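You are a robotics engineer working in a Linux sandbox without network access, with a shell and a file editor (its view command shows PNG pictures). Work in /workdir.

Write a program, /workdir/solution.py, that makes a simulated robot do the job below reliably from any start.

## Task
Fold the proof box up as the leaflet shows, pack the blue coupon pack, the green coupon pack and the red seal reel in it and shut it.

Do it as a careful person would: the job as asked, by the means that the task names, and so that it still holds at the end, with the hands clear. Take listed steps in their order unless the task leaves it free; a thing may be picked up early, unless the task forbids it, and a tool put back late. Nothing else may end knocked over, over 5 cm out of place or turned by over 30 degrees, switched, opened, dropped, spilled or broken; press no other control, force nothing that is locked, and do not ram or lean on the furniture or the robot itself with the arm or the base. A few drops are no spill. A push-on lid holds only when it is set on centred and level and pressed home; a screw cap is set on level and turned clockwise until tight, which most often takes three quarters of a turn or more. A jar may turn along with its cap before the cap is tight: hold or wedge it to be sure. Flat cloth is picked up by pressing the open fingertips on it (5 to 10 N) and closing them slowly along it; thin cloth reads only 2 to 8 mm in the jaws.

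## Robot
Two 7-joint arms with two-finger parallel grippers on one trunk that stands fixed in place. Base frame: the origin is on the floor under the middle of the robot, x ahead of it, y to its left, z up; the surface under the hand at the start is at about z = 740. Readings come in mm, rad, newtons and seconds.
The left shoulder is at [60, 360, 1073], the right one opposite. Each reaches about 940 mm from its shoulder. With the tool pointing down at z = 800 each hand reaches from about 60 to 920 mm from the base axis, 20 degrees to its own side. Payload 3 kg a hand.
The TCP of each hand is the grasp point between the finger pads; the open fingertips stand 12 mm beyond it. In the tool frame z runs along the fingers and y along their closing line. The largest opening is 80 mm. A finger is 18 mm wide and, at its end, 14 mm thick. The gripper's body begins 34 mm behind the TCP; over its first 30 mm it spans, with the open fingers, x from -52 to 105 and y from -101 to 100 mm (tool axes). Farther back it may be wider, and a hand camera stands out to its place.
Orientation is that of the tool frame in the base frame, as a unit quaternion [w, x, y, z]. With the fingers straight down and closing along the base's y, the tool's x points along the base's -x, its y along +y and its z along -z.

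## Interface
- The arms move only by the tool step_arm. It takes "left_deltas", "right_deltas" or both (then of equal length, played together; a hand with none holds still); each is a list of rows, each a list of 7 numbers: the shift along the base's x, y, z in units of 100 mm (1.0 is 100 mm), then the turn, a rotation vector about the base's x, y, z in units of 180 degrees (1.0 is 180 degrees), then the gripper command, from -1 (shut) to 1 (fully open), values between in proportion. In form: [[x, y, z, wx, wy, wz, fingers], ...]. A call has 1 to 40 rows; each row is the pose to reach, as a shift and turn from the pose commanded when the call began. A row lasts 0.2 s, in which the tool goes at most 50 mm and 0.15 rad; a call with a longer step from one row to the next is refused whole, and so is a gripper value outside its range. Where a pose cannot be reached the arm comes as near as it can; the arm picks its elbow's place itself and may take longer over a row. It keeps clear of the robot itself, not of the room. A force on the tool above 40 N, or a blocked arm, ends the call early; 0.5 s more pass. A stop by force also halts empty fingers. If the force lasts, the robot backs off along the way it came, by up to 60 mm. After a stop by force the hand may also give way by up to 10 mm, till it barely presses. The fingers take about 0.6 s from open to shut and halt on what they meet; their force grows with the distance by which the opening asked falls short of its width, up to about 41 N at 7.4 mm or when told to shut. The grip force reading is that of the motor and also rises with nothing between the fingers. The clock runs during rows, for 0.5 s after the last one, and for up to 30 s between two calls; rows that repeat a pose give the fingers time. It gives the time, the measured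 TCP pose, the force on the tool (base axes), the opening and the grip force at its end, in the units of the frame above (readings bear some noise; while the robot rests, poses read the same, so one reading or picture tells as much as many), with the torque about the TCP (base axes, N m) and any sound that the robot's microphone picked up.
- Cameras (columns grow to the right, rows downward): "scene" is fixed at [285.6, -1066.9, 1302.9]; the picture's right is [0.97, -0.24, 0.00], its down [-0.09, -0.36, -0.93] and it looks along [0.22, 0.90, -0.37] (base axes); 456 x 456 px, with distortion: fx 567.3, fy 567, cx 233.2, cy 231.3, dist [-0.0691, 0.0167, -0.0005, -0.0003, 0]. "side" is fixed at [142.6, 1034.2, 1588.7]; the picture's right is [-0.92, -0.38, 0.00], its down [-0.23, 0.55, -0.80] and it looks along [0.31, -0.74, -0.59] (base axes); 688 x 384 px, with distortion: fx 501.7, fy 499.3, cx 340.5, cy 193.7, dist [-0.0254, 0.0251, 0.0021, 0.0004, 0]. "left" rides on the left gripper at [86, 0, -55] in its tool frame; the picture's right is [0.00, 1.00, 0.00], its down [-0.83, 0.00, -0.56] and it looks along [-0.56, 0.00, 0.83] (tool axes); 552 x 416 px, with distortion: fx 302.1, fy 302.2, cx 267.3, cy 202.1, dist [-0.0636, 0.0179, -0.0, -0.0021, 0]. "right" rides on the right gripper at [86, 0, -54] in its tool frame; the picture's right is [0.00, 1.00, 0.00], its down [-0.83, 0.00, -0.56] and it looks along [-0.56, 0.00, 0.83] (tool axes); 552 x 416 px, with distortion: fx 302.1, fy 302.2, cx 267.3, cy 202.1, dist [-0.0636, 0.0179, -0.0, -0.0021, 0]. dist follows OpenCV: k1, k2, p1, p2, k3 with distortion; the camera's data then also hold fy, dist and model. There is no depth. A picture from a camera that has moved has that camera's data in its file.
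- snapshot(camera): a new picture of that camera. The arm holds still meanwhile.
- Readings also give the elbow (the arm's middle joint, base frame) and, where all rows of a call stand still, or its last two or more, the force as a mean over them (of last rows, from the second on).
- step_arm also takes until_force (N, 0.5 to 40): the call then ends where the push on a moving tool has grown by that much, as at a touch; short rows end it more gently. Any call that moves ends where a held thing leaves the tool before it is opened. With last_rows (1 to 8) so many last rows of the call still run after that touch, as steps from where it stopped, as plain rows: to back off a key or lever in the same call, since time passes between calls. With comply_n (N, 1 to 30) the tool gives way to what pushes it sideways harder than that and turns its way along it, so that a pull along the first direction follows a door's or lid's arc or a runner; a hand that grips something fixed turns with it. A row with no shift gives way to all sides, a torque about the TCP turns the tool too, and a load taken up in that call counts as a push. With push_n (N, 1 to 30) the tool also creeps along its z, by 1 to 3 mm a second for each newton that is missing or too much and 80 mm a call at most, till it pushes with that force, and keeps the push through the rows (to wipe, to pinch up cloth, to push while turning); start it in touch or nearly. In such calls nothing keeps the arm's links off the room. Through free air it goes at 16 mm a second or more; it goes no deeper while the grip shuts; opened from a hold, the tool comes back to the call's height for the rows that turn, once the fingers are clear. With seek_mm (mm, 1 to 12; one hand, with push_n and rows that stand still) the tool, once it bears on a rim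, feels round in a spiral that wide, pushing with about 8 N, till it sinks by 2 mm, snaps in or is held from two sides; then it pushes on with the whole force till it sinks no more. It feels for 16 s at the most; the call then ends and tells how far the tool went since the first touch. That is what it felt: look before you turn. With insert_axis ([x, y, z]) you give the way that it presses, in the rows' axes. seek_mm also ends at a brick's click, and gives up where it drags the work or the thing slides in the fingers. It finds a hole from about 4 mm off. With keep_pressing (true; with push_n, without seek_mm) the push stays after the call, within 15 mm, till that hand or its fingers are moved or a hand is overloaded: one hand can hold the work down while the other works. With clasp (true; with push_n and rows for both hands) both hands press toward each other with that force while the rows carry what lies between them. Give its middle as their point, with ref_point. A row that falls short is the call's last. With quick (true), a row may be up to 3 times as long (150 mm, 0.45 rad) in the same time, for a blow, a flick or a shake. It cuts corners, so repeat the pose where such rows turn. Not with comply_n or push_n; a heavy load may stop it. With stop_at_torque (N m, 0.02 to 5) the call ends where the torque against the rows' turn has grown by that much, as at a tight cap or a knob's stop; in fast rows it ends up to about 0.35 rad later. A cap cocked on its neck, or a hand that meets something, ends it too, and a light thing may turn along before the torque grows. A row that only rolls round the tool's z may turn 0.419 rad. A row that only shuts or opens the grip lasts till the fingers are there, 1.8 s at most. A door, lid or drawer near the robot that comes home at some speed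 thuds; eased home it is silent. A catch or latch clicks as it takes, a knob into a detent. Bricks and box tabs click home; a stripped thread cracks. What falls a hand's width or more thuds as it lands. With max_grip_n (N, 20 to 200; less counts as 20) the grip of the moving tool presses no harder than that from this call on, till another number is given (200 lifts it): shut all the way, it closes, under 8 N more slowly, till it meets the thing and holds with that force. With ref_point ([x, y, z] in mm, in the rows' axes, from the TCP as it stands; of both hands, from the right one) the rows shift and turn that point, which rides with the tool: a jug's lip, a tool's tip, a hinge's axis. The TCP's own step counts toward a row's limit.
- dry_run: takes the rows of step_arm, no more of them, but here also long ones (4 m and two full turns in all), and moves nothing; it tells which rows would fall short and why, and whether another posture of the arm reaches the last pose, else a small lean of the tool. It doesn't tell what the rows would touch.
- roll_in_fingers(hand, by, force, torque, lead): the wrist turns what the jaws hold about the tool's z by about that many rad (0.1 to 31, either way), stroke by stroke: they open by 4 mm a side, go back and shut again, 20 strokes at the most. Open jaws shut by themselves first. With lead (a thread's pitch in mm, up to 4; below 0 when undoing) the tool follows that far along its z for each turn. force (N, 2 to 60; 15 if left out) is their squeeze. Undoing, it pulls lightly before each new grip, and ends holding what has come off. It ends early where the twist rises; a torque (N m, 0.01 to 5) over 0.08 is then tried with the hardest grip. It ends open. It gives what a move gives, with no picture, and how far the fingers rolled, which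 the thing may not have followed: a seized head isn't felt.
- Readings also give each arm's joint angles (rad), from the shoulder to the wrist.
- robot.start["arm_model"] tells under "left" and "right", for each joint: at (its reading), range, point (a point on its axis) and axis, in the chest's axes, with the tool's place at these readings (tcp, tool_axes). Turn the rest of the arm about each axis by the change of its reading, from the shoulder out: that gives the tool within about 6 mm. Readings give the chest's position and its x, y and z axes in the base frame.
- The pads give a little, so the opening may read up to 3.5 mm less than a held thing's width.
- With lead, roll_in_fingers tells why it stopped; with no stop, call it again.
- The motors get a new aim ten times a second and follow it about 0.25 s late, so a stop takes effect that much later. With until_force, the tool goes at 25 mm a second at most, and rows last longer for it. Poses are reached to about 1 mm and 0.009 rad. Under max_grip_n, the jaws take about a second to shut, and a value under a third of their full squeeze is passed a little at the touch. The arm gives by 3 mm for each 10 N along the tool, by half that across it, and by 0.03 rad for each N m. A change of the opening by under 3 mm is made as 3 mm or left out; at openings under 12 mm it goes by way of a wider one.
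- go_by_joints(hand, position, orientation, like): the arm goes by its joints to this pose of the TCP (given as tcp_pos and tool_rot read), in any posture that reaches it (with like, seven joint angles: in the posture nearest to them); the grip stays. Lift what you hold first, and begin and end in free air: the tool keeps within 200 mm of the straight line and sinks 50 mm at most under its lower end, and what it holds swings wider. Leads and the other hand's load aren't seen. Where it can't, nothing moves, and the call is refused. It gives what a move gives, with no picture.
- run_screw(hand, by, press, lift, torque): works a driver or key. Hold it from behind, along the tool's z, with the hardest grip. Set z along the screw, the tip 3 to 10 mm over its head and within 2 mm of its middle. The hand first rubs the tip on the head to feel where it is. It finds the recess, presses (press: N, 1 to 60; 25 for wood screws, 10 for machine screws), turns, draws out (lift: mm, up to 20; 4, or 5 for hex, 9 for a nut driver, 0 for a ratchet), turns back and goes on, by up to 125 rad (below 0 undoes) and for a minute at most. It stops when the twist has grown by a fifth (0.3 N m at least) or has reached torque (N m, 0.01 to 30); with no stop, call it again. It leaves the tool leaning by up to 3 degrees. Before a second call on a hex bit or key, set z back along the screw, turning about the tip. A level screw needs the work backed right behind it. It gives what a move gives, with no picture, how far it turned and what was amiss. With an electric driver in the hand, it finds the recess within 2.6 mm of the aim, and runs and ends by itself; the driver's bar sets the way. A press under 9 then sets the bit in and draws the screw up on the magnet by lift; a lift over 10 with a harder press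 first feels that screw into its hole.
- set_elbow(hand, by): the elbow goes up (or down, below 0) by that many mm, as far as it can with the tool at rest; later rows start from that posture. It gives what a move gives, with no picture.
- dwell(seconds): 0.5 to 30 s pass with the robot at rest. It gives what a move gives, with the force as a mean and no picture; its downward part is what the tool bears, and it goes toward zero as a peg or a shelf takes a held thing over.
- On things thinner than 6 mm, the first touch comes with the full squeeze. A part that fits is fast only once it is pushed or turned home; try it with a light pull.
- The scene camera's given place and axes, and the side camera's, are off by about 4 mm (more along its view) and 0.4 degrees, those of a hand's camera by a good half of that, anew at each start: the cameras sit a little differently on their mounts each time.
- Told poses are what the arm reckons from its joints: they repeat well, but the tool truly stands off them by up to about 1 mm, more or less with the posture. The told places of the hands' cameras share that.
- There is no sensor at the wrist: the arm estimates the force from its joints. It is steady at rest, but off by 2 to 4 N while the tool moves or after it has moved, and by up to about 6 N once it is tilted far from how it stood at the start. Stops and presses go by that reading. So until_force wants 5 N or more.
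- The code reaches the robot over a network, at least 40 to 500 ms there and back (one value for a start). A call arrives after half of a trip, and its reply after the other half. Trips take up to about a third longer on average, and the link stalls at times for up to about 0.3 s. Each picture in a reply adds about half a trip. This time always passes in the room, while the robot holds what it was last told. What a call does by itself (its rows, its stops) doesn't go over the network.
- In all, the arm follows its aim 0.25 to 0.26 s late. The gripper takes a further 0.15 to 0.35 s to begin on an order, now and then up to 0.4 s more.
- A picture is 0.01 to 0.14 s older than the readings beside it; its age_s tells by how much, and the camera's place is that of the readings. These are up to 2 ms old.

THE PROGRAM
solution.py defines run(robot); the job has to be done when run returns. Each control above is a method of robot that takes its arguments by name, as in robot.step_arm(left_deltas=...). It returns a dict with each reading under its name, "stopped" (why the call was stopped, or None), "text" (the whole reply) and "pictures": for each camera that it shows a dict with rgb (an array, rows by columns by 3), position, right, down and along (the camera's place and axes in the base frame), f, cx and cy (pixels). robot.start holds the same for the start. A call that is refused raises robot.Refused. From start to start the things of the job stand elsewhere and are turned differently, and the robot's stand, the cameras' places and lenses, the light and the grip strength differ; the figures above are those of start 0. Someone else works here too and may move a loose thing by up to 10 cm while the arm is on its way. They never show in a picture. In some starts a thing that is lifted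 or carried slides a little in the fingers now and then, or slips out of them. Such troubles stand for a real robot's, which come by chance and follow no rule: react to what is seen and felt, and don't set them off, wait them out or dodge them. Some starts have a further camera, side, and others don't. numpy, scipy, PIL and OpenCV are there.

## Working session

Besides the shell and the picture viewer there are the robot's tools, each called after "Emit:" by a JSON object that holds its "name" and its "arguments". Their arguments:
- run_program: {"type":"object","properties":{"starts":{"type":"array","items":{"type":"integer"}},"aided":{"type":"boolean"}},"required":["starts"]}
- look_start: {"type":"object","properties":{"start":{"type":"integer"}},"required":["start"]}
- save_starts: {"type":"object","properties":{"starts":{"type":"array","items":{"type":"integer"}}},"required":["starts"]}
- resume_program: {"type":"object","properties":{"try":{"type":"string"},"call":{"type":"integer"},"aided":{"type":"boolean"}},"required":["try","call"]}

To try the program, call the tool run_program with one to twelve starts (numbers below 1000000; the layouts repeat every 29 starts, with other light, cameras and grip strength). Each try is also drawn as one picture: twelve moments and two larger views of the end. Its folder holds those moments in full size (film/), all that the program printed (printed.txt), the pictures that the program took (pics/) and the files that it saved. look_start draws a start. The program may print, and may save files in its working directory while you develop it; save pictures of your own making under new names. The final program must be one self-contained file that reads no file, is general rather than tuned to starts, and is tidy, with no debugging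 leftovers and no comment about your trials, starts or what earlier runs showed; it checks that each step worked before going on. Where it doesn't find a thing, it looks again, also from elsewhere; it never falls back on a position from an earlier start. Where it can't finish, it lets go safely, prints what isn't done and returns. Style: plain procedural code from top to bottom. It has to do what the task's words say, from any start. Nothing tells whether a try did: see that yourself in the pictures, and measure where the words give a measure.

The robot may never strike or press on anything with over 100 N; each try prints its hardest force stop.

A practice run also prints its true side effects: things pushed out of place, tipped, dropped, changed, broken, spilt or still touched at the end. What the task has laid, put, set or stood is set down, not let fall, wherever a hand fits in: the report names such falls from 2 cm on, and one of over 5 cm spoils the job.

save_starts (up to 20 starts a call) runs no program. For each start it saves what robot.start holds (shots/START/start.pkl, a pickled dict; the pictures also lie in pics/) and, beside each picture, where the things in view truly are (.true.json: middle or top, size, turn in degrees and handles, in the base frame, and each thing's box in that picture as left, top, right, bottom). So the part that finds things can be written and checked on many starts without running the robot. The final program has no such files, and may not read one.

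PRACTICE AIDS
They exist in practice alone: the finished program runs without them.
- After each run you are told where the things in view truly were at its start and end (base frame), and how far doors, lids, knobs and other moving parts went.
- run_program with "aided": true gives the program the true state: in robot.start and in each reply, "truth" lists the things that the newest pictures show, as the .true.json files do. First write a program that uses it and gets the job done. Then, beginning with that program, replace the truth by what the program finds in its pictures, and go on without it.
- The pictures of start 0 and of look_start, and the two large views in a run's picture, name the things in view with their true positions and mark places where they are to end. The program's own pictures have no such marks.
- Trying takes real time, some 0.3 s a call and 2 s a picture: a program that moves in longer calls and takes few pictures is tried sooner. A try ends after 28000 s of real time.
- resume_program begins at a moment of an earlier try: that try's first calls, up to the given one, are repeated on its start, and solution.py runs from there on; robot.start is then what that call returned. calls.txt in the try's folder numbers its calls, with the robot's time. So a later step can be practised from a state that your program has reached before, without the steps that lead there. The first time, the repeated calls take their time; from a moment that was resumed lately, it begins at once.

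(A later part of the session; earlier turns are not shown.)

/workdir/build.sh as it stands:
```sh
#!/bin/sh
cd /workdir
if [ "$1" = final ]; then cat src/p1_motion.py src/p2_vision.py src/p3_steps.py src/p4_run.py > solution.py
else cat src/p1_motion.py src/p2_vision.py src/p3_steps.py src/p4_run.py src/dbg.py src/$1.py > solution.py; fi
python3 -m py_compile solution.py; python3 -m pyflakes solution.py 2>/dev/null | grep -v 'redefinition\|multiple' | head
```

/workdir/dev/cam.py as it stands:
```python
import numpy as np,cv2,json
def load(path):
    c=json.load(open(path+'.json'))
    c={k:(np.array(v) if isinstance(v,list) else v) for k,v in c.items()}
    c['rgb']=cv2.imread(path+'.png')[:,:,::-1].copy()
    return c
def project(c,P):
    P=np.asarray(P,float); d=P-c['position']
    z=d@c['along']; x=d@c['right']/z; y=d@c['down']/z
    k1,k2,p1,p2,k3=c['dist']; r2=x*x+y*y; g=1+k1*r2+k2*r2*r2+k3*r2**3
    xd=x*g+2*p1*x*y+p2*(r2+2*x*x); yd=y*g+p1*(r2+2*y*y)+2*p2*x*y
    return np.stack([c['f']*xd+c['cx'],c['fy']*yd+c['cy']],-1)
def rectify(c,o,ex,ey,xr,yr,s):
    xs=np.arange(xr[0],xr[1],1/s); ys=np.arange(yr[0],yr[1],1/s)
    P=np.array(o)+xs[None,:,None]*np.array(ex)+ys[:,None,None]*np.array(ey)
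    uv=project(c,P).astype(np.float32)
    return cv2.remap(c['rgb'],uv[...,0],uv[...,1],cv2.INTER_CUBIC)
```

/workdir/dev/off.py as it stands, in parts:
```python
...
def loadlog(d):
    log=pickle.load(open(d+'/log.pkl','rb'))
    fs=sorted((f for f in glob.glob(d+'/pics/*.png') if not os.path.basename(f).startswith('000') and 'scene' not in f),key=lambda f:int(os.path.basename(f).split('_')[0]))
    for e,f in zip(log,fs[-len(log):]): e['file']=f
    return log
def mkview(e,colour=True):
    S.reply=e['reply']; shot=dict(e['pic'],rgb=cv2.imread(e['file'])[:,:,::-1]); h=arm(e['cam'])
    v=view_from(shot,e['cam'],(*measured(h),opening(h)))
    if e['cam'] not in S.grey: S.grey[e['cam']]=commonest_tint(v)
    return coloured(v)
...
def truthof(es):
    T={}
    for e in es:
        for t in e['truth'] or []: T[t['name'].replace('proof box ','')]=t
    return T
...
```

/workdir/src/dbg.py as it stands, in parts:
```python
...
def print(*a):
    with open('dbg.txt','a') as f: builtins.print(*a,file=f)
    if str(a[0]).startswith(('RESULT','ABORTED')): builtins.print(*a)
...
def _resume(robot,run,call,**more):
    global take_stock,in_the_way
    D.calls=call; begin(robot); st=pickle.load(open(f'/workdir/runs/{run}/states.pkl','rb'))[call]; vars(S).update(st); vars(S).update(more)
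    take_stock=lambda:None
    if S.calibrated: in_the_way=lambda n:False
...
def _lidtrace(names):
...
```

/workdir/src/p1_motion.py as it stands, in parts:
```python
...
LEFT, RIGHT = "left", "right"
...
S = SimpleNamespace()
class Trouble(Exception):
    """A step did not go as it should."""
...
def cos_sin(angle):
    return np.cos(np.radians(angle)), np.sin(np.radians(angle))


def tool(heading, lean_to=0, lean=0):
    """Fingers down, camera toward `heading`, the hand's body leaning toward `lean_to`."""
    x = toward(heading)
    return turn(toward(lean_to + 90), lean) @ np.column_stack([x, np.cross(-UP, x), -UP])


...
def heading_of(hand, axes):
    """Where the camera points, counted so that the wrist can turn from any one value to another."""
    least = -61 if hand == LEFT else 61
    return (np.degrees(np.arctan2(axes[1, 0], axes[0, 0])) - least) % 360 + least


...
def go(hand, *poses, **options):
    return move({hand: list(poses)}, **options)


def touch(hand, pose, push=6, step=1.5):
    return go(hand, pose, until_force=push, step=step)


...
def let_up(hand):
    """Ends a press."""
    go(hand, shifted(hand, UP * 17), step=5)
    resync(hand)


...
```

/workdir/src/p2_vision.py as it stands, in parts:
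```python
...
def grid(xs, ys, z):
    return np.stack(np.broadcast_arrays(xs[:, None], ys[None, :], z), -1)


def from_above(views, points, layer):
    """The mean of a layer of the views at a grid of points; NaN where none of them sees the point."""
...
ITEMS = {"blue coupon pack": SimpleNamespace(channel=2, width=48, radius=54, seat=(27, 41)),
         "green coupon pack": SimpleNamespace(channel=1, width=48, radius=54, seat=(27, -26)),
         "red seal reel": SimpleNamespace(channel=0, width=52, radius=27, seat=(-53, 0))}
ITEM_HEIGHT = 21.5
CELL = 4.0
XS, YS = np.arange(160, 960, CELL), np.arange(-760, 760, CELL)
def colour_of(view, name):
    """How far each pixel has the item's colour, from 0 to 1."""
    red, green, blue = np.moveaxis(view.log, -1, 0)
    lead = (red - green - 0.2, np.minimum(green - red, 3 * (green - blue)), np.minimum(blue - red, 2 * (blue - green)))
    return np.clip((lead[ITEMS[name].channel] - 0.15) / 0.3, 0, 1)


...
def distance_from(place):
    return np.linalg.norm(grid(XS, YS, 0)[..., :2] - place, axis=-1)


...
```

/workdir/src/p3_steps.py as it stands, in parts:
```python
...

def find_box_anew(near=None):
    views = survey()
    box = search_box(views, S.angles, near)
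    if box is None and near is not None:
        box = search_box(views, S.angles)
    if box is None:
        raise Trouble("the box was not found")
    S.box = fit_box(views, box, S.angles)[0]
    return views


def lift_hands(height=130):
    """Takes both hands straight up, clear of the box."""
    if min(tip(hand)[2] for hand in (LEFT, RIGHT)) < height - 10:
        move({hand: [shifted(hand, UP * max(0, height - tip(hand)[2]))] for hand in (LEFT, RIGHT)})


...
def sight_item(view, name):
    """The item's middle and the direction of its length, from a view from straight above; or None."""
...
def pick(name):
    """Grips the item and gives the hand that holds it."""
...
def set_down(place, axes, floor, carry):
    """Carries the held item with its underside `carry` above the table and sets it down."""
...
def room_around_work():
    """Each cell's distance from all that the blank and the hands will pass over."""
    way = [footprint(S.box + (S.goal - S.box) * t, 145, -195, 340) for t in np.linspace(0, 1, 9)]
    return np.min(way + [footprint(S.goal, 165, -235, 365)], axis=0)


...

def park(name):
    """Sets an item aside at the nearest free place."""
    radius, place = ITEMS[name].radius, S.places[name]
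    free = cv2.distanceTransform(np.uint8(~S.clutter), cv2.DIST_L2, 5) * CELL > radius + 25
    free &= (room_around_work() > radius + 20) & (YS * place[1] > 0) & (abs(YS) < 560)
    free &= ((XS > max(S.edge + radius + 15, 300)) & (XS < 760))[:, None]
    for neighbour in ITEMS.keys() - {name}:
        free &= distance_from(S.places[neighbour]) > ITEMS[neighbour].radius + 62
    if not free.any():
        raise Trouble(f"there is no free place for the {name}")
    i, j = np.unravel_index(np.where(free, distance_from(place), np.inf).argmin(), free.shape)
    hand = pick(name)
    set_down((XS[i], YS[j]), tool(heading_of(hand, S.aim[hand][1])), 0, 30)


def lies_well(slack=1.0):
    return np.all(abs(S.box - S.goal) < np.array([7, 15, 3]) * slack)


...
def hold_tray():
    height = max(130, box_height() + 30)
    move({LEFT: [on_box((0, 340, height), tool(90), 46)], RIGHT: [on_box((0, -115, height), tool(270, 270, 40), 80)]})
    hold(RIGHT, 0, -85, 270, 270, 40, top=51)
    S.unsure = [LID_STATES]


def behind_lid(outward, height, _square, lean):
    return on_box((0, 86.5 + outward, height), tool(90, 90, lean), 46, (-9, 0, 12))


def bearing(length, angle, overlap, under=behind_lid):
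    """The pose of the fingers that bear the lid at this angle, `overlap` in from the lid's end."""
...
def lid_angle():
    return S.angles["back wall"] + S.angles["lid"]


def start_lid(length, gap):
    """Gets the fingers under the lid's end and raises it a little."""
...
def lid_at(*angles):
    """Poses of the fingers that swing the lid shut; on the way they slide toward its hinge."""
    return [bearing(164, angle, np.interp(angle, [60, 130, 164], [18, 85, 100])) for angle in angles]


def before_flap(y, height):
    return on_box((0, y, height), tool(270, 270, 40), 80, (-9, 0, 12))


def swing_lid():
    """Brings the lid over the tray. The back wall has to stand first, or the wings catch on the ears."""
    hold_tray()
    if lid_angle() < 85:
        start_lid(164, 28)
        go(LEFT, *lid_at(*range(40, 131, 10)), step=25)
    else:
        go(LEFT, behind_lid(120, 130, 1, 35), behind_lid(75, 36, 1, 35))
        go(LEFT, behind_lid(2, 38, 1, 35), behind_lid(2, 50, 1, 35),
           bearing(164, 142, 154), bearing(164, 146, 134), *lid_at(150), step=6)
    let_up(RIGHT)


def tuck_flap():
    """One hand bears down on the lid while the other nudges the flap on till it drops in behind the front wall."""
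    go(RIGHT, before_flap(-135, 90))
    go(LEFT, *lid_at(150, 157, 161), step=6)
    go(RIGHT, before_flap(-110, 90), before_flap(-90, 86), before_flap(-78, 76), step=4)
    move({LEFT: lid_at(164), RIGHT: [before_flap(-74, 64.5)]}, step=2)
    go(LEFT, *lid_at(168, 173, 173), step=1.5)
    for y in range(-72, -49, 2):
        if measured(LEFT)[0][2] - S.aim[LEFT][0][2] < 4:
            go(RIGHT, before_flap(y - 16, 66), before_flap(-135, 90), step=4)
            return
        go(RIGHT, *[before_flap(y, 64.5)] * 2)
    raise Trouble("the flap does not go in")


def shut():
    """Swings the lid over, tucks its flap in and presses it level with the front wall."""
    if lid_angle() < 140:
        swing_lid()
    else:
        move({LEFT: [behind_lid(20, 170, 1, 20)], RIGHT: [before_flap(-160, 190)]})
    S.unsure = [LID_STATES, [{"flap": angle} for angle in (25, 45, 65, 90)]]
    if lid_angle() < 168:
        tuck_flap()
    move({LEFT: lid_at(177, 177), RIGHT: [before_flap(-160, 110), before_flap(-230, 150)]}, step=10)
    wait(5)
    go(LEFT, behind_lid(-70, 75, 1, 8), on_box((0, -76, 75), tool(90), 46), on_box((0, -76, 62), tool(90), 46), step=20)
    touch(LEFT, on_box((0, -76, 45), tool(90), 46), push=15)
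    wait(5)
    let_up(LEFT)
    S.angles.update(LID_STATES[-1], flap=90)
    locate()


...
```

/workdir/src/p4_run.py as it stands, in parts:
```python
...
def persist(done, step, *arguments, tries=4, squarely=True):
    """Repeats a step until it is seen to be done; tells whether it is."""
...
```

```bash
cd /workdir && cat runs/088_start27/dbg.txt
```

```text
 half: test
  TROUBLE 528 [('_half', 1484)]
#537 persist: [ 565.6 -116.8    1. ] err [-0.6  3.  -0.2] | bw=53 lid=44 flap=65 nw=91 fw=83 | TRUE bw=50 fw=89 iw=89 llw=88 ls=89 lid=47 lf=52 rbe=88 rlw=89 rs=89 wt=90
  544 L1487 l bw 49.6 lid 46.9 lf None fwY [-89.2   1. ] flaphinge None L [162.9  37. ] [-0.1 -1.2] R [-71.1  62.2] [ 0.4 23.3]
  546 L1489 l bw 49.6 lid 46.8 lf None fwY [-89.2   1. ] flaphinge None L [121.9  38.6] [-0.8 -0.1] R [-71.1  62.2] [ 0.3 21.8]
  548 L1489 l bw 49.8 lid 46.7 lf None fwY [-89.2   1. ] flaphinge None L [115.7  38.3] [-0.6  0. ] R [-71.1  62.2] [ 0.  22.1]
  550 L1489 l bw 56.5 lid 46.6 lf None fwY [-89.2   1. ] flaphinge None L [110.6  40.9] [2.6 5.8] R [-71.1  62.2] [ 0.  21.4]
  552 L1489 l bw 63.4 lid 46.6 lf None fwY [-90.2   1. ] flaphinge None L [105.8  43.2] [ 7.4 11.9] R [-71.2  62.3] [ 0.2 20.9]
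  554 L1489 l bw 70.8 lid 46.6 lf None fwY [-90.2   1. ] flaphinge None L [99.6 46.2] [ 6.9 15. ] R [-71.2  62.3] [ 0.  20.6]
  556 L1489 l bw 78.6 lid 46.6 lf None fwY [-90.2   1. ] flaphinge None L [93.5 47. ] [ 6.6 16.9] R [-71.3  62.3] [-0.1 20.5]
  558 L1489 l bw 83.1 lid 46.6 lf 52.5 fwY [-90.2   1. ] flaphinge [-15.2 175. ] L [89.8 47.6] [ 4.4 18.9] R [-71.3  62.3] [-0.1 20.4]
  560 L1490 l bw 83.3 lid 47.2 lf 52.5 fwY [-90.2   1. ] flaphinge [-17.2 173. ] L [89.3 49.9] [ 0.3 -0.8] R [-71.3  62.3] [ 0.  20.7]
  562 L1491 l bw 83.8 lid 51.6 lf 52.6 fwY [-90.2   1. ] flaphinge [-28.2 164. ] L [81.8 58. ] [0.3 0.9] R [-71.3  62.3] [ 0.9 21. ]
  564 L1491 l bw 87.0 lid 54.7 lf 52.9 fwY [-90.2   1. ] flaphinge [-42.2 150. ] L [64.5 67.8] [1.  1.1] R [-71.3  62.3] [ 0.  21.2]
  566 L1491 l bw 90.7 lid 49.5 lf 62.5 fwY [-95.2   1. ] flaphinge [-48.2 154. ] L [34.  87.5] [12.4  5.7] R [-74.7  62.2] [-6.6 22. ]
```

```bash
cd /workdir && python3 - <<'EOF'
s=open('src/p3_steps.py').read()
a=s.index('def swing_lid():'); b=s.index('    go(RIGHT, before_flap(-110, 90), before_flap(-90, 86)')
s=s[:a]+'''def swing_lid():
    """Brings the lid over the tray. The back wall has to stand first, or the wings catch on the ears."""
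    hold_tray()
    if lid_angle() < 85:
        start_lid(164, 28)
        go(LEFT, *lid_at(*range(40, 131, 10)), step=25)
        onward = lid_at(140)
    else:
        go(LEFT, behind_lid(120, 130, 1, 35), behind_lid(75, 33, 1, 35))
        go(LEFT, *[behind_lid(*np.multiply(cos_sin(angle), 42) + 1, 1, 35) for angle in range(45, 91, 9)], step=6)
        onward = [behind_lid(2, 50, 1, 35), bearing(164, 142, 154), bearing(164, 146, 134)]
    let_up(RIGHT)
    go(RIGHT, before_flap(-135, 90))
    go(LEFT, *onward, step=6)


def tuck_flap():
    """One hand bears down on the lid while the other nudges the flap on till it drops in behind the front wall."""
    go(LEFT, *lid_at(150, 157, 161), step=6)
'''+s[b:]
s=s.replace("RIGHT: [before_flap(-160, 190)]})","RIGHT: [before_flap(-170, 190), before_flap(-135, 90)]})")
open('src/p3_steps.py','w').write(s)
EOF
cat > src/t3.py <<'EOF'
def _half():
    swing_lid()
    S.unsure.append([{"flap": angle} for angle in (25, 45, 65, 90)])
    go(LEFT, *lid_at(150, 157,165), step=6); touch(LEFT,*lid_at(178),push=11)
    raise Trouble('test')
def run(robot):
    _resume(robot,'074_start27',501)
    persist(is_shut,_half,tries=1,squarely=False)
    _lidtrace(['shut','swing_lid','tuck_flap'])
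    print('RESULT',persist(is_shut, shut, tries=1, squarely=False))
EOF
./build.sh t3
```

```text
(no output)
```

Emit:
{"name": "resume_program", "arguments": {"try": "runs/074_start27", "call": 501, "aided": true}}

```text
start 27: the program ran to its end; ended at 974 s after 94 calls; force stops 0; side effects: none; picture: runs/089_start27/film.png
truly, at the start (base frame, mm): proof box middle [614.0, -26.0, 741.0], turned 50.0 degrees; blue coupon pack middle [736.0, 325.0, 750.0], turned -136.0 degrees; proof box inside top [612.0, -25.0, 743.0], turned 50.0 degrees; green coupon pack middle [519.0, 465.0, 750.0], turned 172.0 degrees; red seal reel middle [598.0, -354.0, 751.0], turned 96.0 degrees; proof box left side middle [539.0, -115.0, 741.0], turned to 0.0 degrees (shut 90.0, open 0.0); proof box left front ear middle [626.0, -187.0, 741.0], turned to -0.0 degrees (shut 90.0, open 0.0); proof box left back ear middle [455.0, -44.0, 741.0], turned to 0.0 degrees (shut 90.0, open 0.0); proof box front wall middle [699.0, -98.0, 741.0], turned to -0.0 degrees (shut 90.0, open 0.0); proof box wall top middle [720.0, -115.0, 741.0], turned to -0.0 degrees (shut 90.0, open 0.0); proof box inner wall middle [740.0, -133.0, 741.0], turned to 0.0 degrees (shut 90.0, open 0.0); proof box right lid wing middle [513.0, 195.0, 741.0], turned to 0.0 degrees (shut 90.0, open 0.0); proof box back wall middle [529.0, 45.0, 741.0], turned to -0.0 degrees (shut 90.0, open 0.0); proof box right back ear middle [603.0, 133.0, 741.0], turned to 0.0 degrees (shut 90.0, open 0.0); proof box right side middle [688.0, 62.0, 741.0], turned to 0.0 degrees (shut 90.0, open 0.0); proof box right front ear middle [774.0, -10.0, 741.0], turned to -0.0 degrees (shut 90.0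, open 0.0)
truly, at the end (base frame, mm): proof box middle [562.0, -170.0, 741.0], turned 1.0 degrees; blue coupon pack middle [588.0, -123.0, 753.0], turned -178.0 degrees; proof box inside top [562.0, -168.0, 743.0], turned 1.0 degrees; green coupon pack middle [589.0, -191.0, 753.0], turned -179.0 degrees; red seal reel middle [509.0, -167.0, 754.0], turned 98.0 degrees; proof box lid flap middle [561.0, -97.0, 933.0], turned to 102.1 degrees (shut 90.0, open 0.0); proof box lid middle [560.0, -66.0, 860.0], turned to 47.7 degrees (shut 90.0, open 0.0); proof box right lid wing middle [648.0, -83.0, 860.0], turned to 89.1 degrees (shut 90.0, open 0.0); proof box left lid wing middle [473.0, -86.0, 860.0], turned to 88.6 degrees (shut 90.0, open 0.0); proof box wall top middle [564.0, -253.0, 790.0], turned to 90.1 degrees (shut 90.0, open 0.0); proof box right side middle [654.0, -168.0, 766.0], turned to 89.3 degrees (shut 90.0, open 0.0); proof box inner wall middle [564.0, -249.0, 766.0], turned to 89.1 degrees (shut 90.0, open 0.0); proof box front wall middle [564.0, -257.0, 766.0], turned to 89.4 degrees (shut 90.0, open 0.0); proof box right back ear middle [626.0, -84.0, 766.0], turned to 87.6 degrees (shut 90.0, open 0.0); proof box left side middle [471.0, -172.0, 766.0], turned to 89.3 degrees (shut 90.0, open 0.0); proof box back wall middle [560.0, -68.0, 760.0], turned to 51.1 degrees (shut 90.0, open 0.0)
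truly, parts that move: proof box left side turns from 90 (shut) to 0 (open) degrees: 0 at the start, 0 to 89.3 on the way, 89.3 at the end; proof box left front ear turns from 90 (shut) to 0 (open) degrees: -0 at the start, -0 to -0 on the way, -0 at the end; proof box left back ear turns from 90 (shut) to 0 (open) degrees: 0 at the start, 0 to 92.5 on the way, 88.6 at the end; proof box front wall turns from 90 (shut) to 0 (open) degrees: -0 at the start, -0 to 90.2 on the way, 89.4 at the end; proof box wall top turns from 90 (shut) to 0 (open) degrees: -0 at the start, -0 to 90.1 on the way, 90.1 at the end; proof box inner wall turns from 90 (shut) to 0 (open) degrees: 0 at the start, 0 to 89.5 on the way, 89.1 at the end; proof box right lid wing turns from 90 (shut) to 0 (open) degrees: 0 at the start, 0 to 89.5 on the way, 89.1 at the end; proof box back wall turns from 90 (shut) to 0 (open) degrees: -0 at the start, -0 to 90.5 on the way, 51.1 at the end
RESULT False
```

```bash
cd /workdir && cat runs/089_start27/dbg.txt
```

```text
 half: test
  TROUBLE 529 [('_half', 1485)]
#538 persist: [ 564.9 -117.8    1.2] err [-0.3  2.4 -0.1] | bw=52 lid=44 flap=65 nw=91 fw=83 | TRUE bw=50 fw=89 iw=89 llw=88 ls=89 lid=47 lf=52 rbe=88 rlw=89 rs=89 wt=90
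  545 L1183 l bw 49.6 lid 46.7 lf None fwY [-89.2   1. ] flaphinge None L [162.4  33.2] [-0.2  0.5] R [-71.6  62.2] [ 0.1 22.8]
  547 L1184 l bw 86.3 lid 45.8 lf 52.5 fwY [-89.2   1. ] flaphinge [-22.2 170. ] L [88.1 43.9] [1.  1.5] R [-71.6  62.2] [-0.4 23.1]
  549 L1186 r bw 66.4 lid 45.8 lf None fwY [-105.2    1. ] flaphinge None L [87.9 43. ] [-0.3  1. ] R [-71.2  71.4] [0.6 1.3]
  551 L1187 r bw 65.6 lid 45.8 lf None fwY [-106.2    1. ] flaphinge None L [88.1 43.2] [-0.2  0.9] R [-135.1   90.7] [0.3 1.1]
  553 L1188 l bw 68.7 lid 49.0 lf None fwY [-117.2    1. ] flaphinge None L [63.9 67.7] [ 0.3 -0.5] R [-134.8   90.4] [-0.2  1.7]
  555 L1193 l bw 75.9 lid 58.8 lf 52.6 fwY [-129.2    2. ] flaphinge [-59.2 164. ] L [26.  80.7] [ 1.4 14.8] R [-134.9   90.6] [0.  2.2]
  557 L1194 r bw 78.6 lid 59.3 lf 81.2 fwY [-129.2    2. ] flaphinge [-67.2 158. ] L [25.6 75.3] [-0.4  6.6] R [-78.2  76.5] [-1.1  1.8]
  559 L1195 l bw 79.7 lid 60.3 lf 107.3 fwY [-129.2    2. ] flaphinge [-72.2 153. ] L [25.  73.7] [-0.4  9.4] R [-75.2  66.4] [-3.5  6.8]
  561 L1196 l bw 80.6 lid 60.9 lf 107.9 fwY [-129.2    2. ] flaphinge [-75.2 150. ] L [23.8 72.5] [ 6.5 25.5] R [-77.   65.3] [-6.1  1.8]
  563 L1201 r bw 80.5 lid 60.9 lf 112.5 fwY [-129.2    2. ] flaphinge [-75.2 151. ] L [23.8 72.5] [ 6.3 25.4] R [-75.5  65.5] [-6.7  1.4]
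  565 L1201 r bw 80.4 lid 60.8 lf 118.5 fwY [-129.2    2. ] flaphinge [-75.2 151. ] L [24.  72.6] [ 6.4 25.7] R [-74.   65.5] [-6.2  1.4]
  567 L1201 r bw 80.3 lid 60.7 lf 127.7 fwY [-129.2    2. ] flaphinge [-74.2 151. ] L [24.1 72.6] [ 6.3 25.2] R [-71.1  65.1] [-5.5  0.5]
  569 L1201 r bw 80.3 lid 60.7 lf 136.4 fwY [-129.2    2. ] flaphinge [-75.2 151. ] L [24.1 72.6] [ 6.  25.2] R [-69.2  64.8] [-4.8  0.6]
  571 L1201 r bw 80.3 lid 60.8 lf 147.0 fwY [-129.2    2. ] flaphinge [-75.2 151. ] L [23.8 72.6] [ 5.7 24.8] R [-66.6  65.3] [-4.   0.5]
  573 L1201 r bw 80.4 lid 61.0 lf 157.1 fwY [-129.2    2. ] flaphinge [-75.2 150. ] L [23.6 72.5] [ 4.8 24.3] R [-64.6  65.3] [-4.9  1.4]
  575 L1201 r bw 80.5 lid 61.0 lf 165.9 fwY [-129.2    2. ] flaphinge [-76.2 150. ] L [23.5 72.4] [ 4.5 24.2] R [-62.2  65.5] [-5.9  0.7]
  577 L1201 r bw 80.5 lid 60.8 lf 168.3 fwY [-129.2    2. ] flaphinge [-75.2 151. ] L [23.6 72.5] [ 5.  24.2] R [-60.7  65. ] [-5.6 -0.2]
  579 L1201 r bw 80.2 lid 60.6 lf 169.0 fwY [-129.2    2. ] flaphinge [-74.3 152. ] L [24.1 72.7] [ 5.7 24.9] R [-58.4  65. ] [-5.1 -0.2]
  581 L1201 r bw 79.9 lid 60.4 lf 169.9 fwY [-129.3    2. ] flaphinge [-73.3 153. ] L [24.5 72.8] [ 6.6 25.2] R [-56.5  65.3] [-5.  -0.3]
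  583 L1201 r bw 79.7 lid 60.2 lf 170.3 fwY [-129.3    2. ] flaphinge [-72.3 154. ] L [24.8 72.9] [ 7.1 25.6] R [-55.   65.5] [-5.  -0.7]
  585 L1201 r bw 79.6 lid 60.0 lf 170.4 fwY [-130.3    2. ] flaphinge [-72.3 154. ] L [24.9 73. ] [ 7.5 25.8] R [-54.4  65.4] [-7.4 -0.1]
shut: the flap does not go in
  TROUBLE 585 [('shut', 1213), ('tuck_flap', 1202)]
  #593 go_by_joints left 
#595 persist: [ 561.9 -167.1    1. ] err [-0.5  2.7 -0.1] | bw=53 lid=47 flap=91 nw=94 fw=99 | TRUE lf=102
RESULT False
```

```bash
cd /workdir && python3 - <<'EOF'
s=open('src/p3_steps.py').read()
a=s.index('def swing_lid():'); b=s.index('def tuck_flap')
s=s[:a]+'''def swing_lid():
    """Brings the lid over the tray. The back wall has to stand first, or the wings catch on the ears."""
    hold_tray()
    if lid_angle() < 85:
        start_lid(164, 28)
        go(LEFT, *lid_at(*range(40, 131, 10)), step=25)
    else:
        go(LEFT, behind_lid(120, 130, 1, 35), behind_lid(75, 33, 1, 35))
        go(LEFT, *[behind_lid(*np.multiply(cos_sin(angle), 42) + 1, 1, 35) for angle in range(45, 91, 9)],
           behind_lid(1, 50, 1, 35), bearing(164, 140, 154), bearing(164, 140, 125), step=6)
    let_up(RIGHT)
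    go(RIGHT, before_flap(-135, 90))


'''+s[b:]
s=s.replace("go(LEFT, *lid_at(150, 157, 161), step=6)","go(LEFT, *lid_at(142, 150, 157, 161), step=6)")
open('src/p3_steps.py','w').write(s)
EOF
./build.sh t3
```

```text
(no output)
```

Emit:
{"name": "resume_program", "arguments": {"try": "runs/074_start27", "call": 501, "aided": true}}

```text
start 27: the program ran to its end; ended at 981 s after 80 calls; force stops 0; side effects: none; picture: runs/090_start27/film.png
truly, at the start (base frame, mm): proof box middle [614.0, -26.0, 741.0], turned 50.0 degrees; blue coupon pack middle [736.0, 325.0, 750.0], turned -136.0 degrees; proof box inside top [612.0, -25.0, 743.0], turned 50.0 degrees; green coupon pack middle [519.0, 465.0, 750.0], turned 172.0 degrees; red seal reel middle [598.0, -354.0, 751.0], turned 96.0 degrees; proof box left side middle [539.0, -115.0, 741.0], turned to 0.0 degrees (shut 90.0, open 0.0); proof box left front ear middle [626.0, -187.0, 741.0], turned to -0.0 degrees (shut 90.0, open 0.0); proof box left back ear middle [455.0, -44.0, 741.0], turned to 0.0 degrees (shut 90.0, open 0.0); proof box front wall middle [699.0, -98.0, 741.0], turned to -0.0 degrees (shut 90.0, open 0.0); proof box wall top middle [720.0, -115.0, 741.0], turned to -0.0 degrees (shut 90.0, open 0.0); proof box inner wall middle [740.0, -133.0, 741.0], turned to 0.0 degrees (shut 90.0, open 0.0); proof box right lid wing middle [513.0, 195.0, 741.0], turned to 0.0 degrees (shut 90.0, open 0.0); proof box back wall middle [529.0, 45.0, 741.0], turned to -0.0 degrees (shut 90.0, open 0.0); proof box right back ear middle [603.0, 133.0, 741.0], turned to 0.0 degrees (shut 90.0, open 0.0); proof box right side middle [688.0, 62.0, 741.0], turned to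 0.0 degrees (shut 90.0, open 0.0); proof box right front ear middle [774.0, -10.0, 741.0], turned to -0.0 degrees (shut 90.0, open 0.0)
truly, at the end (base frame, mm): proof box middle [568.0, -112.0, 741.0], turned 1.0 degrees; blue coupon pack middle [593.0, -65.0, 753.0], turned -178.0 degrees; proof box inside top [568.0, -110.0, 743.0], turned 1.0 degrees; green coupon pack middle [594.0, -136.0, 753.0], turned -179.0 degrees; red seal reel middle [515.0, -111.0, 754.0], turned 97.0 degrees; proof box wall top middle [570.0, -195.0, 790.0], turned to 90.1 degrees (shut 90.0, open 0.0); proof box lid middle [568.0, -105.0, 789.0], turned to 92.7 degrees (shut 90.0, open 0.0); proof box lid flap middle [569.0, -187.0, 770.0], turned to 86.9 degrees (shut 90.0, open 0.0); proof box inner wall middle [569.0, -192.0, 766.0], turned to 89.0 degrees (shut 90.0, open 0.0); proof box front wall middle [570.0, -199.0, 766.0], turned to 89.4 degrees (shut 90.0, open 0.0); proof box right lid wing middle [655.0, -106.0, 771.0], turned to 88.8 degrees (shut 90.0, open 0.0); proof box right side middle [660.0, -110.0, 766.0], turned to 89.3 degrees (shut 90.0, open 0.0); proof box left lid wing middle [480.0, -109.0, 771.0], turned to 88.4 degrees (shut 90.0, open 0.0); proof box left side middle [476.0, -114.0, 766.0], turned to 89.3 degrees (shut 90.0, open 0.0); proof box back wall middle [566.0, -24.0, 766.0], turned to 87.3 degrees (shut 90.0, open 0.0); proof box right back ear middle [631.0, -27.0, 766.0], turned to 89.4 degrees (shut 90.0, open 0.0)
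truly, parts that move: proof box left side turns from 90 (shut) to 0 (open) degrees: 0 at the start, 0 to 89.3 on the way, 89.3 at the end; proof box left front ear turns from 90 (shut) to 0 (open) degrees: -0 at the start, -0 to -0 on the way, -0 at the end; proof box left back ear turns from 90 (shut) to 0 (open) degrees: 0 at the start, 0 to 90.1 on the way, 89.4 at the end; proof box front wall turns from 90 (shut) to 0 (open) degrees: -0 at the start, -0 to 90.2 on the way, 89.4 at the end; proof box wall top turns from 90 (shut) to 0 (open) degrees: -0 at the start, -0 to 90.3 on the way, 90.1 at the end; proof box inner wall turns from 90 (shut) to 0 (open) degrees: 0 at the start, 0 to 89.5 on the way, 89 at the end; proof box right lid wing turns from 90 (shut) to 0 (open) degrees: 0 at the start, 0 to 89.5 on the way, 88.8 at the end; proof box back wall turns from 90 (shut) to 0 (open) degrees: -0 at the start, -0 to 90.5 on the way, 87.3 at the end
RESULT True
```

```bash
cd /workdir && cat runs/090_start27/dbg.txt
```

```text
 half: test
  TROUBLE 528 [('_half', 1483)]
#537 persist: [ 566.3 -116.9    1.2] err [-0.5  2.9 -0.1] | bw=53 lid=44 flap=65 nw=90 fw=85 | TRUE bw=50 fw=89 iw=89 llw=88 ls=89 lid=47 lf=52 rbe=88 rlw=89 rs=89 wt=90
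  544 L1182 l bw 49.5 lid 47.0 lf None fwY [-89.1   1. ] flaphinge None L [161.3  32.9] [0.8 0. ] R [-71.1  62.4] [ 0.6 21.4]
  546 L1183 l bw 84.1 lid 57.2 lf 52.6 fwY [-89.1   1. ] flaphinge [-38.1 151. ] L [58.7 75.1] [-0.8  0. ] R [-71.2  62.4] [ 0.  21.1]
  548 L1185 r bw 83.5 lid 57.1 lf 52.5 fwY [-90.1   1. ] flaphinge [-37.1 153. ] L [59.2 75.3] [-0.1  1.3] R [-71.4  71.9] [-0.6  0.3]
  550 L1186 r bw 82.7 lid 59.8 lf 52.5 fwY [-90.1   1. ] flaphinge [-40.1 148. ] L [59.1 74.5] [-0.9  0.9] R [-134.1   90.6] [0.6 2.2]
  552 L1191 l bw 85.3 lid 75.4 lf 52.8 fwY [-94.1   1. ] flaphinge [-71.1 103. ] L [25.4 70.9] [0.4 2.3] R [-134.4   90.3] [0.6 2. ]
  554 L1192 r bw 85.4 lid 76.1 lf 89.2 fwY [-90.1   1. ] flaphinge [-68.1 101. ] L [25.6 71.3] [0.3 2.1] R [-77.9  76.5] [-0.8  0.5]
  556 L1193 l bw 86.0 lid 79.9 lf 86.9 fwY [-83.1   1. ] flaphinge [-65.1  89. ] L [25.1 68. ] [-0.6  2.4] R [-73.8  65. ] [-0.9  3. ]
  558 L1194 l bw 88.4 lid 77.4 lf 89.4 fwY [-83.1   1. ] flaphinge [-67.1  89. ] L [23.1 67.5] [ 4.2 21.2] R [-74.6  65.4] [-2.3  3.1]
  560 L1199 r bw 88.2 lid 77.6 lf 89.3 fwY [-83.1   1. ] flaphinge [-67.1  89. ] L [23.2 67.5] [ 4.5 20.9] R [-74.4  65.3] [-6.   4.1]
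  562 L1199 r bw 87.6 lid 78.2 lf 89.7 fwY [-83.1   1. ] flaphinge [-66.1  89. ] L [23.9 67.6] [ 5.6 21.2] R [-73.6  65.2] [-7.3  3.9]
  564 L1199 r bw 87.0 lid 87.8 lf 90.2 fwY [-80.1   1. ] flaphinge [-67.1  64. ] L [24.1 58.4] [2. 4.] R [-67.7  64.6] [1.1 2.4]
  566 L1197 r bw 87.1 lid 88.2 lf 90.1 fwY [-81.1   1. ] flaphinge [-68.1  63. ] L [23.3 58.1] [0.1 3. ] R [-135.2   90.7] [0.8 2.6]
  568 L1212 l bw 87.3 lid 92.6 lf 87.0 fwY None flaphinge [-69.1  50. ] L [23.  53.4] [-0.1  1.2] R [-229.6  150. ] [1.5 1.6]
  571 L1214 l bw 87.3 lid 92.6 lf 87.0 fwY [-81.1   1. ] flaphinge [-69.1  50. ] L [-85.5  61.1] [0.2 1.8] R [-229.6  149.8] [0.9 0.6]
  573 L1215 l bw 87.3 lid 92.6 lf 86.9 fwY [-81.1   1. ] flaphinge [-69.1  49. ] L [-85.6  50.8] [ 2.7 12.3] R [-229.4  150. ] [0.8 1. ]
  576 L1217 l bw 87.3 lid 92.7 lf 86.9 fwY [-81.1   1. ] flaphinge [-69.1  49. ] L [-85.3  61.6] [-1.2  1.1] R [-229.5  149.7] [1.  0.9]
  #579 go_by_joints left 
#581 shut: [ 567.2 -110.8    0.9] err [-0.8  1.  -0.4] | bw=85 lid=92 flap=90 nw=90 fw=86 | TRUE bw=87 lid=93 lf=87
RESULT True
```

```bash
cd /workdir && cat dev/off.py | head -60; cat dev/lay.py; ls runs/074_start4; cat runs/074_start4/printed.txt | head -20
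```

```text
# offline helpers: exec the program parts, rebuild views from a run's log
import pickle,glob,os,sys,time,json
for f in ('p1_motion','p2_vision','p3_steps'):
    if os.path.exists(f'/workdir/src/{f}.py'): exec(open(f'/workdir/src/{f}.py').read())
np.set_printoptions(suppress=True,precision=1,linewidth=170)
def rundir(n,s=None): return glob.glob(f'/workdir/runs/{n:03d}_start{s if s is not None else "*"}')[0]
def reset(m=1):
    S.mirror=np.array([1.,m,1.]); S.mount={LEFT:np.zeros(6),RIGHT:np.zeros(6)}; S.grey={}; S.box=np.zeros(3)
def loadlog(d):
    log=pickle.load(open(d+'/log.pkl','rb'))
    fs=sorted((f for f in glob.glob(d+'/pics/*.png') if not os.path.basename(f).startswith('000') and 'scene' not in f),key=lambda f:int(os.path.basename(f).split('_')[0]))
    for e,f in zip(log,fs[-len(log):]): e['file']=f
    return log
def mkview(e,colour=True):
    S.reply=e['reply']; shot=dict(e['pic'],rgb=cv2.imread(e['file'])[:,:,::-1]); h=arm(e['cam'])
    v=view_from(shot,e['cam'],(*measured(h),opening(h)))
    if e['cam'] not in S.grey: S.grey[e['cam']]=commonest_tint(v)
    return coloured(v)
NAMES={'front wall':'front wall','wall top':'wall top','inner wall':'inner wall','back wall':'back wall','lid':'lid','flap':'lid flap'}
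def truthof(es):
    T={}
    for e in es:
        for t in e['truth'] or []: T[t['name'].replace('proof box ','')]=t
    return T
PIV={'right side':(91.5,0),'left side':(-91.5,0),'front wall':(0,-86.5),'back wall':(0,86.5)}
def tbox(T):
    m=S.mirror[1]
    P=[(0,0)] if 'proof box' in T else []; Q=[T['proof box']['centre'][:2]] if P else []
    for n in PIV:
        if n in T: P.append(PIV[n]); Q.append(T[n]['pivot'][:2])
    if 'lid' in T and abs(T.get('back wall',{'now':9})['now'])<3: P.append((0,134.5)); Q.append(T['lid']['pivot'][:2])
    if 'lid flap' in T and abs(T['lid flap']['pivot'][2]-741.5)<8: P.append((0,297.7)); Q.append(T['lid flap']['pivot'][:2])
    if len(P)<3: return np.full(3,np.nan)
    P=np.array(P,float)@[1,1j]; Q=np.array(Q,float)@[1,1j]
    e=np.sum((Q-Q.mean())*np.conj(P-P.mean())); e/=abs(e); o=Q.mean()-e*P.mean(); yaw=np.degrees(np.angle(e))
    if m<0: yaw=(180-yaw+180)%360-180
    return np.array([o.real,o.imag*m,yaw])
def tangles(T):
    a={n:0. for n in PANELS}
    for n,k in NAMES.items():
        if k in T: a[n]=T[k]['now']
    for s,k in zip(('near','far'),('left','right')[::int(S.mirror[1])]):
        for n,q in (('side','side'),('front ear','front ear'),('back ear','back ear'),('wing','lid wing')):
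            if f'{k} {q}' in T: a[f'{s} {n}']=T[f'{k} {q}']['now']
    return a
FLAT={n:0. for n in PANELS}
def draw(v,box,angles,sc=2):
    im=np.clip(v.rgb[...,::-1]*min(2,125/np.median(v.rgb)),0,255).astype(np.uint8); im[v.clear==0]//=2
    im=cv2.resize(im,None,fx=sc,fy=sc,interpolation=cv2.INTER_CUBIC)
    pl=fold_up(box,angles); e=edges_seen(v,pl,4)
    for n,(R,t) in pl.items():
        P=PRISMS[n][len(PRISMS[n])//2:]@R.T+t
        Q=np.concatenate([a+(b-a)*np.linspace(0,1,8)[:,None] for a,b in zip(P,np.roll(P,-1,0))])
        cv2.polylines(im,[np.int32(((pixels(v,Q)+.5)*sc-.5)*16)],True,(255,255,0),1,cv2.LINE_AA,4)
    for p in through_lens(v,e.target): cv2.circle(im,tuple(np.int32((p+.5)*sc)),2,(0,0,255),-1)
    return im[::-1,::-1]
import json,glob,numpy as np,pickle
def truth(s):
    T={}
    for f in glob.glob(f'shots/{s}/pics/*.true.json'):
        for t in json.load(open(f))['things']: T[t['name']]=t
    return T
if __name__=='__main__':
  for s in range(29):
    T=truth(s)
    b=T['proof box']; a=np.radians(b['yaw']); c=np.array(b['centre'][:2])
    R=np.array([[np.cos(a),-np.sin(a)],[np.sin(a),np.cos(a)]])
    f=lambda p:(R.T@(np.array(p[:2])-c)).round().astype(int).tolist()
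    o=[s,c.astype(int).tolist(),int(b['yaw'])]
    for n in ('leaflet','blue coupon pack','green coupon pack','red seal reel'):
        o.append(n[0]+str(f(T[n]['centre'])+([int((T[n]['yaw']-b['yaw']+(90 if n=='leaflet' else 0)+90)%180-90)] if n[0]!='r' else [])) if n in T else '-')
    print(*o,[n for n in T if not n.startswith(('proof','leaflet','blue c','green c','red s'))])
calls.txt
film
film.png
log.pkl
pics
printed.txt
solution.py
states.pkl
#12 take_stock/take_stock: [ 588.7 -152.9   26.5] err [ 0.4 -0.3  0.2] |  | TRUE 
stock: goal [ 570 -114    0] edge 448.0 {'blue': [543.0, 225.0], 'gree': [833.0, 256.0], 'red ': [554.0, -553.0]}
park blue coupon pack: there is no free place for the blue coupon pack
  TROUBLE 12 [('park', 785)]
#19 persist: [ 588.8 -153.    26.5] err [ 0.5 -0.4  0.1] |  | TRUE 
park blue coupon pack: there is no free place for the blue coupon pack
  TROUBLE 19 [('park', 785)]
#26 persist: [ 588.7 -153.    26.5] err [ 0.4 -0.4  0.2] |  | TRUE 
park blue coupon pack: there is no free place for the blue coupon pack
  TROUBLE 26 [('park', 785)]
#33 persist: [ 588.7 -153.    26.5] err [ 0.4 -0.4  0.1] |  | TRUE 
park blue coupon pack: there is no free place for the blue coupon pack
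  TROUBLE 33 [('park', 785)]
ABORTED
```

```bash
cd /workdir && cat > dev/parkmap.py <<'EOF'
exec(open('/workdir/dev/off.py').read())
d=sys.argv[1]
st=pickle.load(open(f'runs/{d}/states.pkl','rb')); k=sorted(st)[0]; vars(S).update(st[k])
log=loadlog(f'runs/{d}'); S.grey=st[k]['grey']
views=[mkview(e) for e in log[:6]]
P=grid(XS,YS,0)
im=np.nan_to_num(np.stack([from_above(views,P,lambda v:v.rgb[...,c]) for c in (2,1,0)],-1)).clip(0,255).astype(np.uint8)
ov=im.copy(); ov[S.clutter]=ov[S.clutter]//2+np.uint8([0,0,120]); r=room_around_work(); ov[r<1]=ov[r<1]//2+np.uint8([120,0,0])
cv2.imwrite('dev/a.png',cv2.resize(np.vstack([im[::-1,::-1],ov[::-1,::-1]]),None,fx=2.5,fy=2.5))
EOF
python3 dev/parkmap.py 074_start4; cat dev/top.py | head -30
```

```text
import sys; sys.path.insert(0,'dev')
from cam import *; from lay import truth
import os
ims=[]
ss=[int(a) for a in sys.argv[1:]] or range(29)
for s in ss:
    c=load(f'shots/{s}/pics/000_scene')
    im=rectify(c,(1100,750,740),(0,-1,0),(-1,0,0),(0,1500),(0,1000),0.24).copy()
    for x in (300,400,500): cv2.line(im,(0,int((1100-x)*.24)),(14,int((1100-x)*.24)),(255,255,0),1); cv2.line(im,(346,int((1100-x)*.24)),(360,int((1100-x)*.24)),(255,255,0),1)
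    cv2.putText(im,str(s),(3,16),0,0.55,(255,0,0),2); ims.append(im)
while len(ims)%5: ims.append(ims[0]*0)
cv2.imwrite('dev/a.png',np.vstack([np.hstack(ims[i:i+5]) for i in range(0,len(ims),5)])[:,:,::-1])
```

View /workdir/dev/a.png

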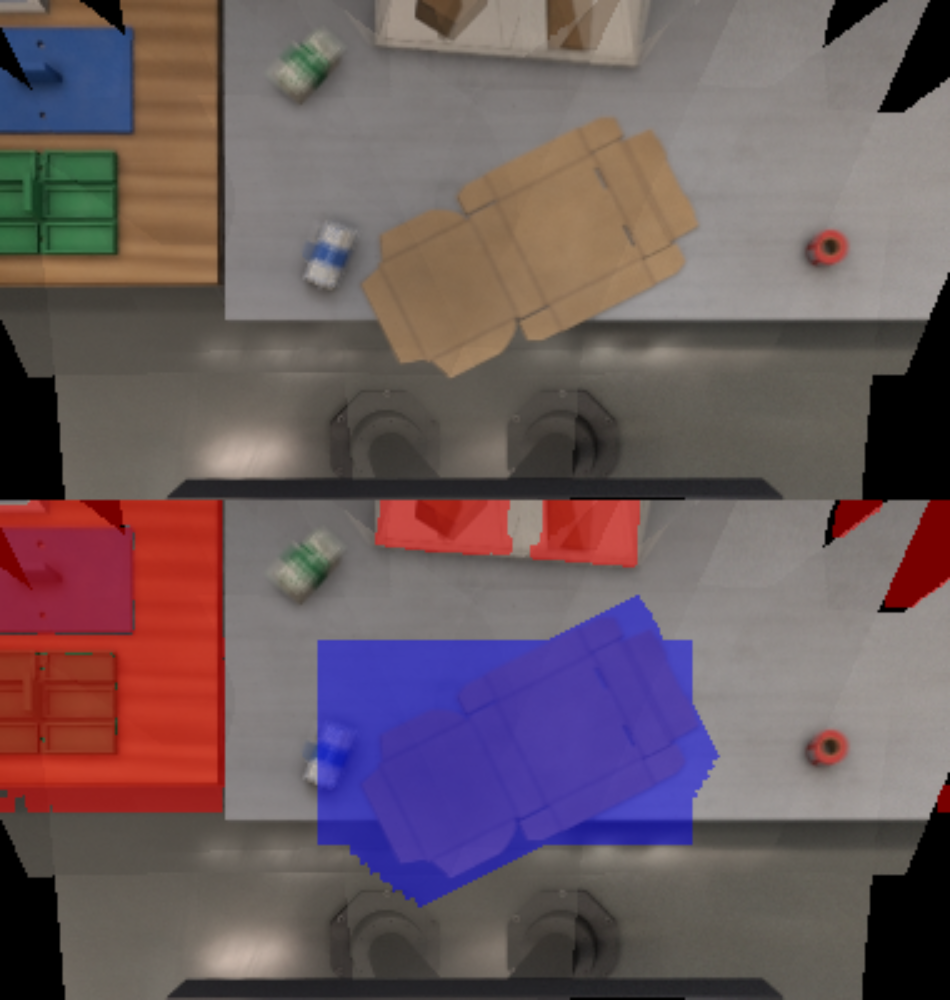

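```bash
cd /workdir && nproc && free -g | head -2 && python3 - <<'EOF'
s=open('src/p3_steps.py').read()
a=s.index('def park(name):'); b=s.index('def lies_well')
s=s[:a]+'''def park(name):
    """Sets an item aside at the nearest place that is roomy, or else as roomy as can be."""
    radius, place = ITEMS[name].radius, S.places[name]
    margins = [cv2.distanceTransform(np.uint8(~S.clutter), cv2.DIST_L2, 5) * CELL - 25, room_around_work() - 20]
    margins += [distance_from(S.places[neighbour]) - ITEMS[neighbour].radius - 10 for neighbour in ITEMS.keys() - {name}]
    in_reach = ((XS > max(S.edge + radius + 15, 300)) & (XS < 790))[:, None] & (YS * place[1] > 0) & (abs(YS) < 560)
    room = np.where(in_reach, np.minimum(np.min(margins, axis=0) - radius, 0), -np.inf)
    if room.max() < -35:
        raise Trouble(f"there is no free place for the {name}")
    i, j = np.unravel_index((distance_from(place) - 30 * room).argmin(), room.shape)
    hand = pick(name)
    set_down((XS[i], YS[j]), tool(180 if room[i, j] < 0 else heading_of(hand, S.aim[hand][1])), 0, 30)


'''+s[b:]
a=s.index('def find_box_anew'); b=s.index('def lift_hands')
print(s[a:b])
open('src/p3_steps.py','w').write(s)
EOF
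grep -n "sight\|pack" runs/074_start27/printed.txt | head -30
```

```text
2
               total        used        free      shared  buff/cache   available
Mem:               3           0           3           0           0           3
def find_box_anew(near=None):
    views = survey()
    box = search_box(views, S.angles, near)
    if box is None and near is not None:
        box = search_box(views, S.angles)
    if box is None:
        raise Trouble("the box was not found")
    S.box = fit_box(views, box, S.angles)[0]
    return views



3:  #15 sight red  [ 595.3 -353. ] 0 err (array([-2.7,  1. ]), 751, 84)
24:#388 pack: [ 563.2 -113.7    1. ] err [-1.2  2.7 -0. ] | bw=0 lid=4 flap=68 nw=89 fw=90 | TRUE 
25:  #392 sight blue [735.2 324.2] 44 err (array([-0.8, -0.8]), 750, 0)
26:  #407 sight blue [590.  -72.2] 0 err (array([-0. , -1.2]), 753, -2)
27:#412 pack: [ 564.4 -114.5    0.9] err [-1.   2.1 -0. ] | bw=0 lid=5 flap=68 nw=89 fw=90 | TRUE 
28:#415 pack: [ 564.2 -114.2    0.9] err [-1.2  2.5 -0.1] | bw=0 lid=5 flap=68 nw=89 fw=90 | TRUE 
29:  #418 sight gree [518.1 464.8] -7 err (array([-0.9, -0.2]), 750, 1)
30:pack green coupon pack: the green coupon pack is not where it was
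31:  TROUBLE 432 [('pack', 748), ('sight_closely', 1390), ('sight_closely', 687)]
33:#444 pack: [ 564.4 -114.     0.9] err [-1.   2.6 -0.1] | bw=0 lid=5 flap=69 nw=89 fw=90 | TRUE 
34:  #458 sight gree [ 592.9 -139.2] 0 err (array([0.9, 0.8]), 753, 0)
35:  #473 sight gree [ 592.3 -138.6] 0 err (array([0.3, 1.4]), 753, -1)
36:#478 pack: [ 564.3 -114.2    0.9] err [-1.1  2.4 -0.1] | bw=0 lid=5 flap=68 nw=89 fw=90 | TRUE 
37:#481 pack: [ 564.3 -114.2    0.9] err [-1.1  2.4 -0.1] | bw=0 lid=6 flap=68 nw=89 fw=90 | TRUE 
38:  #484 sight red  [ 599. -398.] 0 err (array([0., 3.]), 751, 84)
39:  #497 sight red  [ 511.3 -113. ] 0 err (array([-0.7,  3. ]), 754, 83)
40:#501 pack: [ 564.3 -114.1    0.9] err [-1.   2.5 -0.1] | bw=1 lid=5 flap=69 nw=89 fw=90 | TRUE 
```

```bash
cd /workdir && cat > dev/si.py <<'EOF'
exec(open('/workdir/dev/off.py').read())
d=sys.argv[1]; call=int(sys.argv[2]); name=[n for n in ITEMS if n.startswith(sys.argv[3])][0]
st=pickle.load(open(f'runs/{d}/states.pkl','rb')); k=max(c for c in st if c<=call); vars(S).update(st[k])
log=loadlog(f'runs/{d}'); S.grey=st[k]['grey']
es=[e for e in log if e['call']<=call][-int(sys.argv[4]):]
ims=[]
for e in es:
    v=mkview(e); T=truthof([e]); print(e['call'],e['who'],T.get(name))
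    if name in T: S.places[name]=np.array(T[name]['centre'][:2])*S.mirror[:2]
    print(sight_item(v,name))
    span=np.arange(-130,130,1.0); P=grid(span+S.places[name][0],span+S.places[name][1],ITEM_HEIGHT)
    im=np.nan_to_num(np.stack([from_above([v],P,lambda v:v.rgb[...,c]) for c in (2,1,0)],-1)).clip(0,255).astype(np.uint8)
    c=np.nan_to_num(from_above([v],P,lambda v:colour_of(v,name)))
    ims.append(np.hstack([im[::-1,::-1],np.repeat(np.uint8(c*255)[::-1,::-1,None],3,2),cv2.resize(np.uint8(v.rgb[...,::-1]),(345,260))]))
cv2.imwrite('dev/a.png',cv2.resize(np.vstack(ims),None,fx=1.3,fy=1.3))
EOF
python3 dev/si.py 074_start27 432 green 3
```

```text
418 pick/sight_closely/sight_closely {'name': 'green coupon pack', 'centre': [519.0, 465.0, 750.0], 'size': [95.0, 48.0, 21.0], 'yaw': 172.0, 'tilt': 0, 'foot_top_z': [740.0, 761.0]}
(array([518. , 464.7]), -7.853312015533447)
420 persist/pack/pick {'name': 'green coupon pack', 'centre': [519.0, 465.0, 750.0], 'size': [95.0, 48.0, 21.0], 'yaw': 172.0, 'tilt': 0, 'foot_top_z': [740.0, 761.0]}
(array([517.6, 465. ]), -7.125016689300537)
432 pack/sight_closely/sight_closely {'name': 'green coupon pack', 'centre': [592.0, -140.0, 753.0], 'size': [95.0, 48.0, 21.0], 'yaw': 180.0, 'tilt': 0, 'foot_top_z': [743.0, 764.0]}
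None
```

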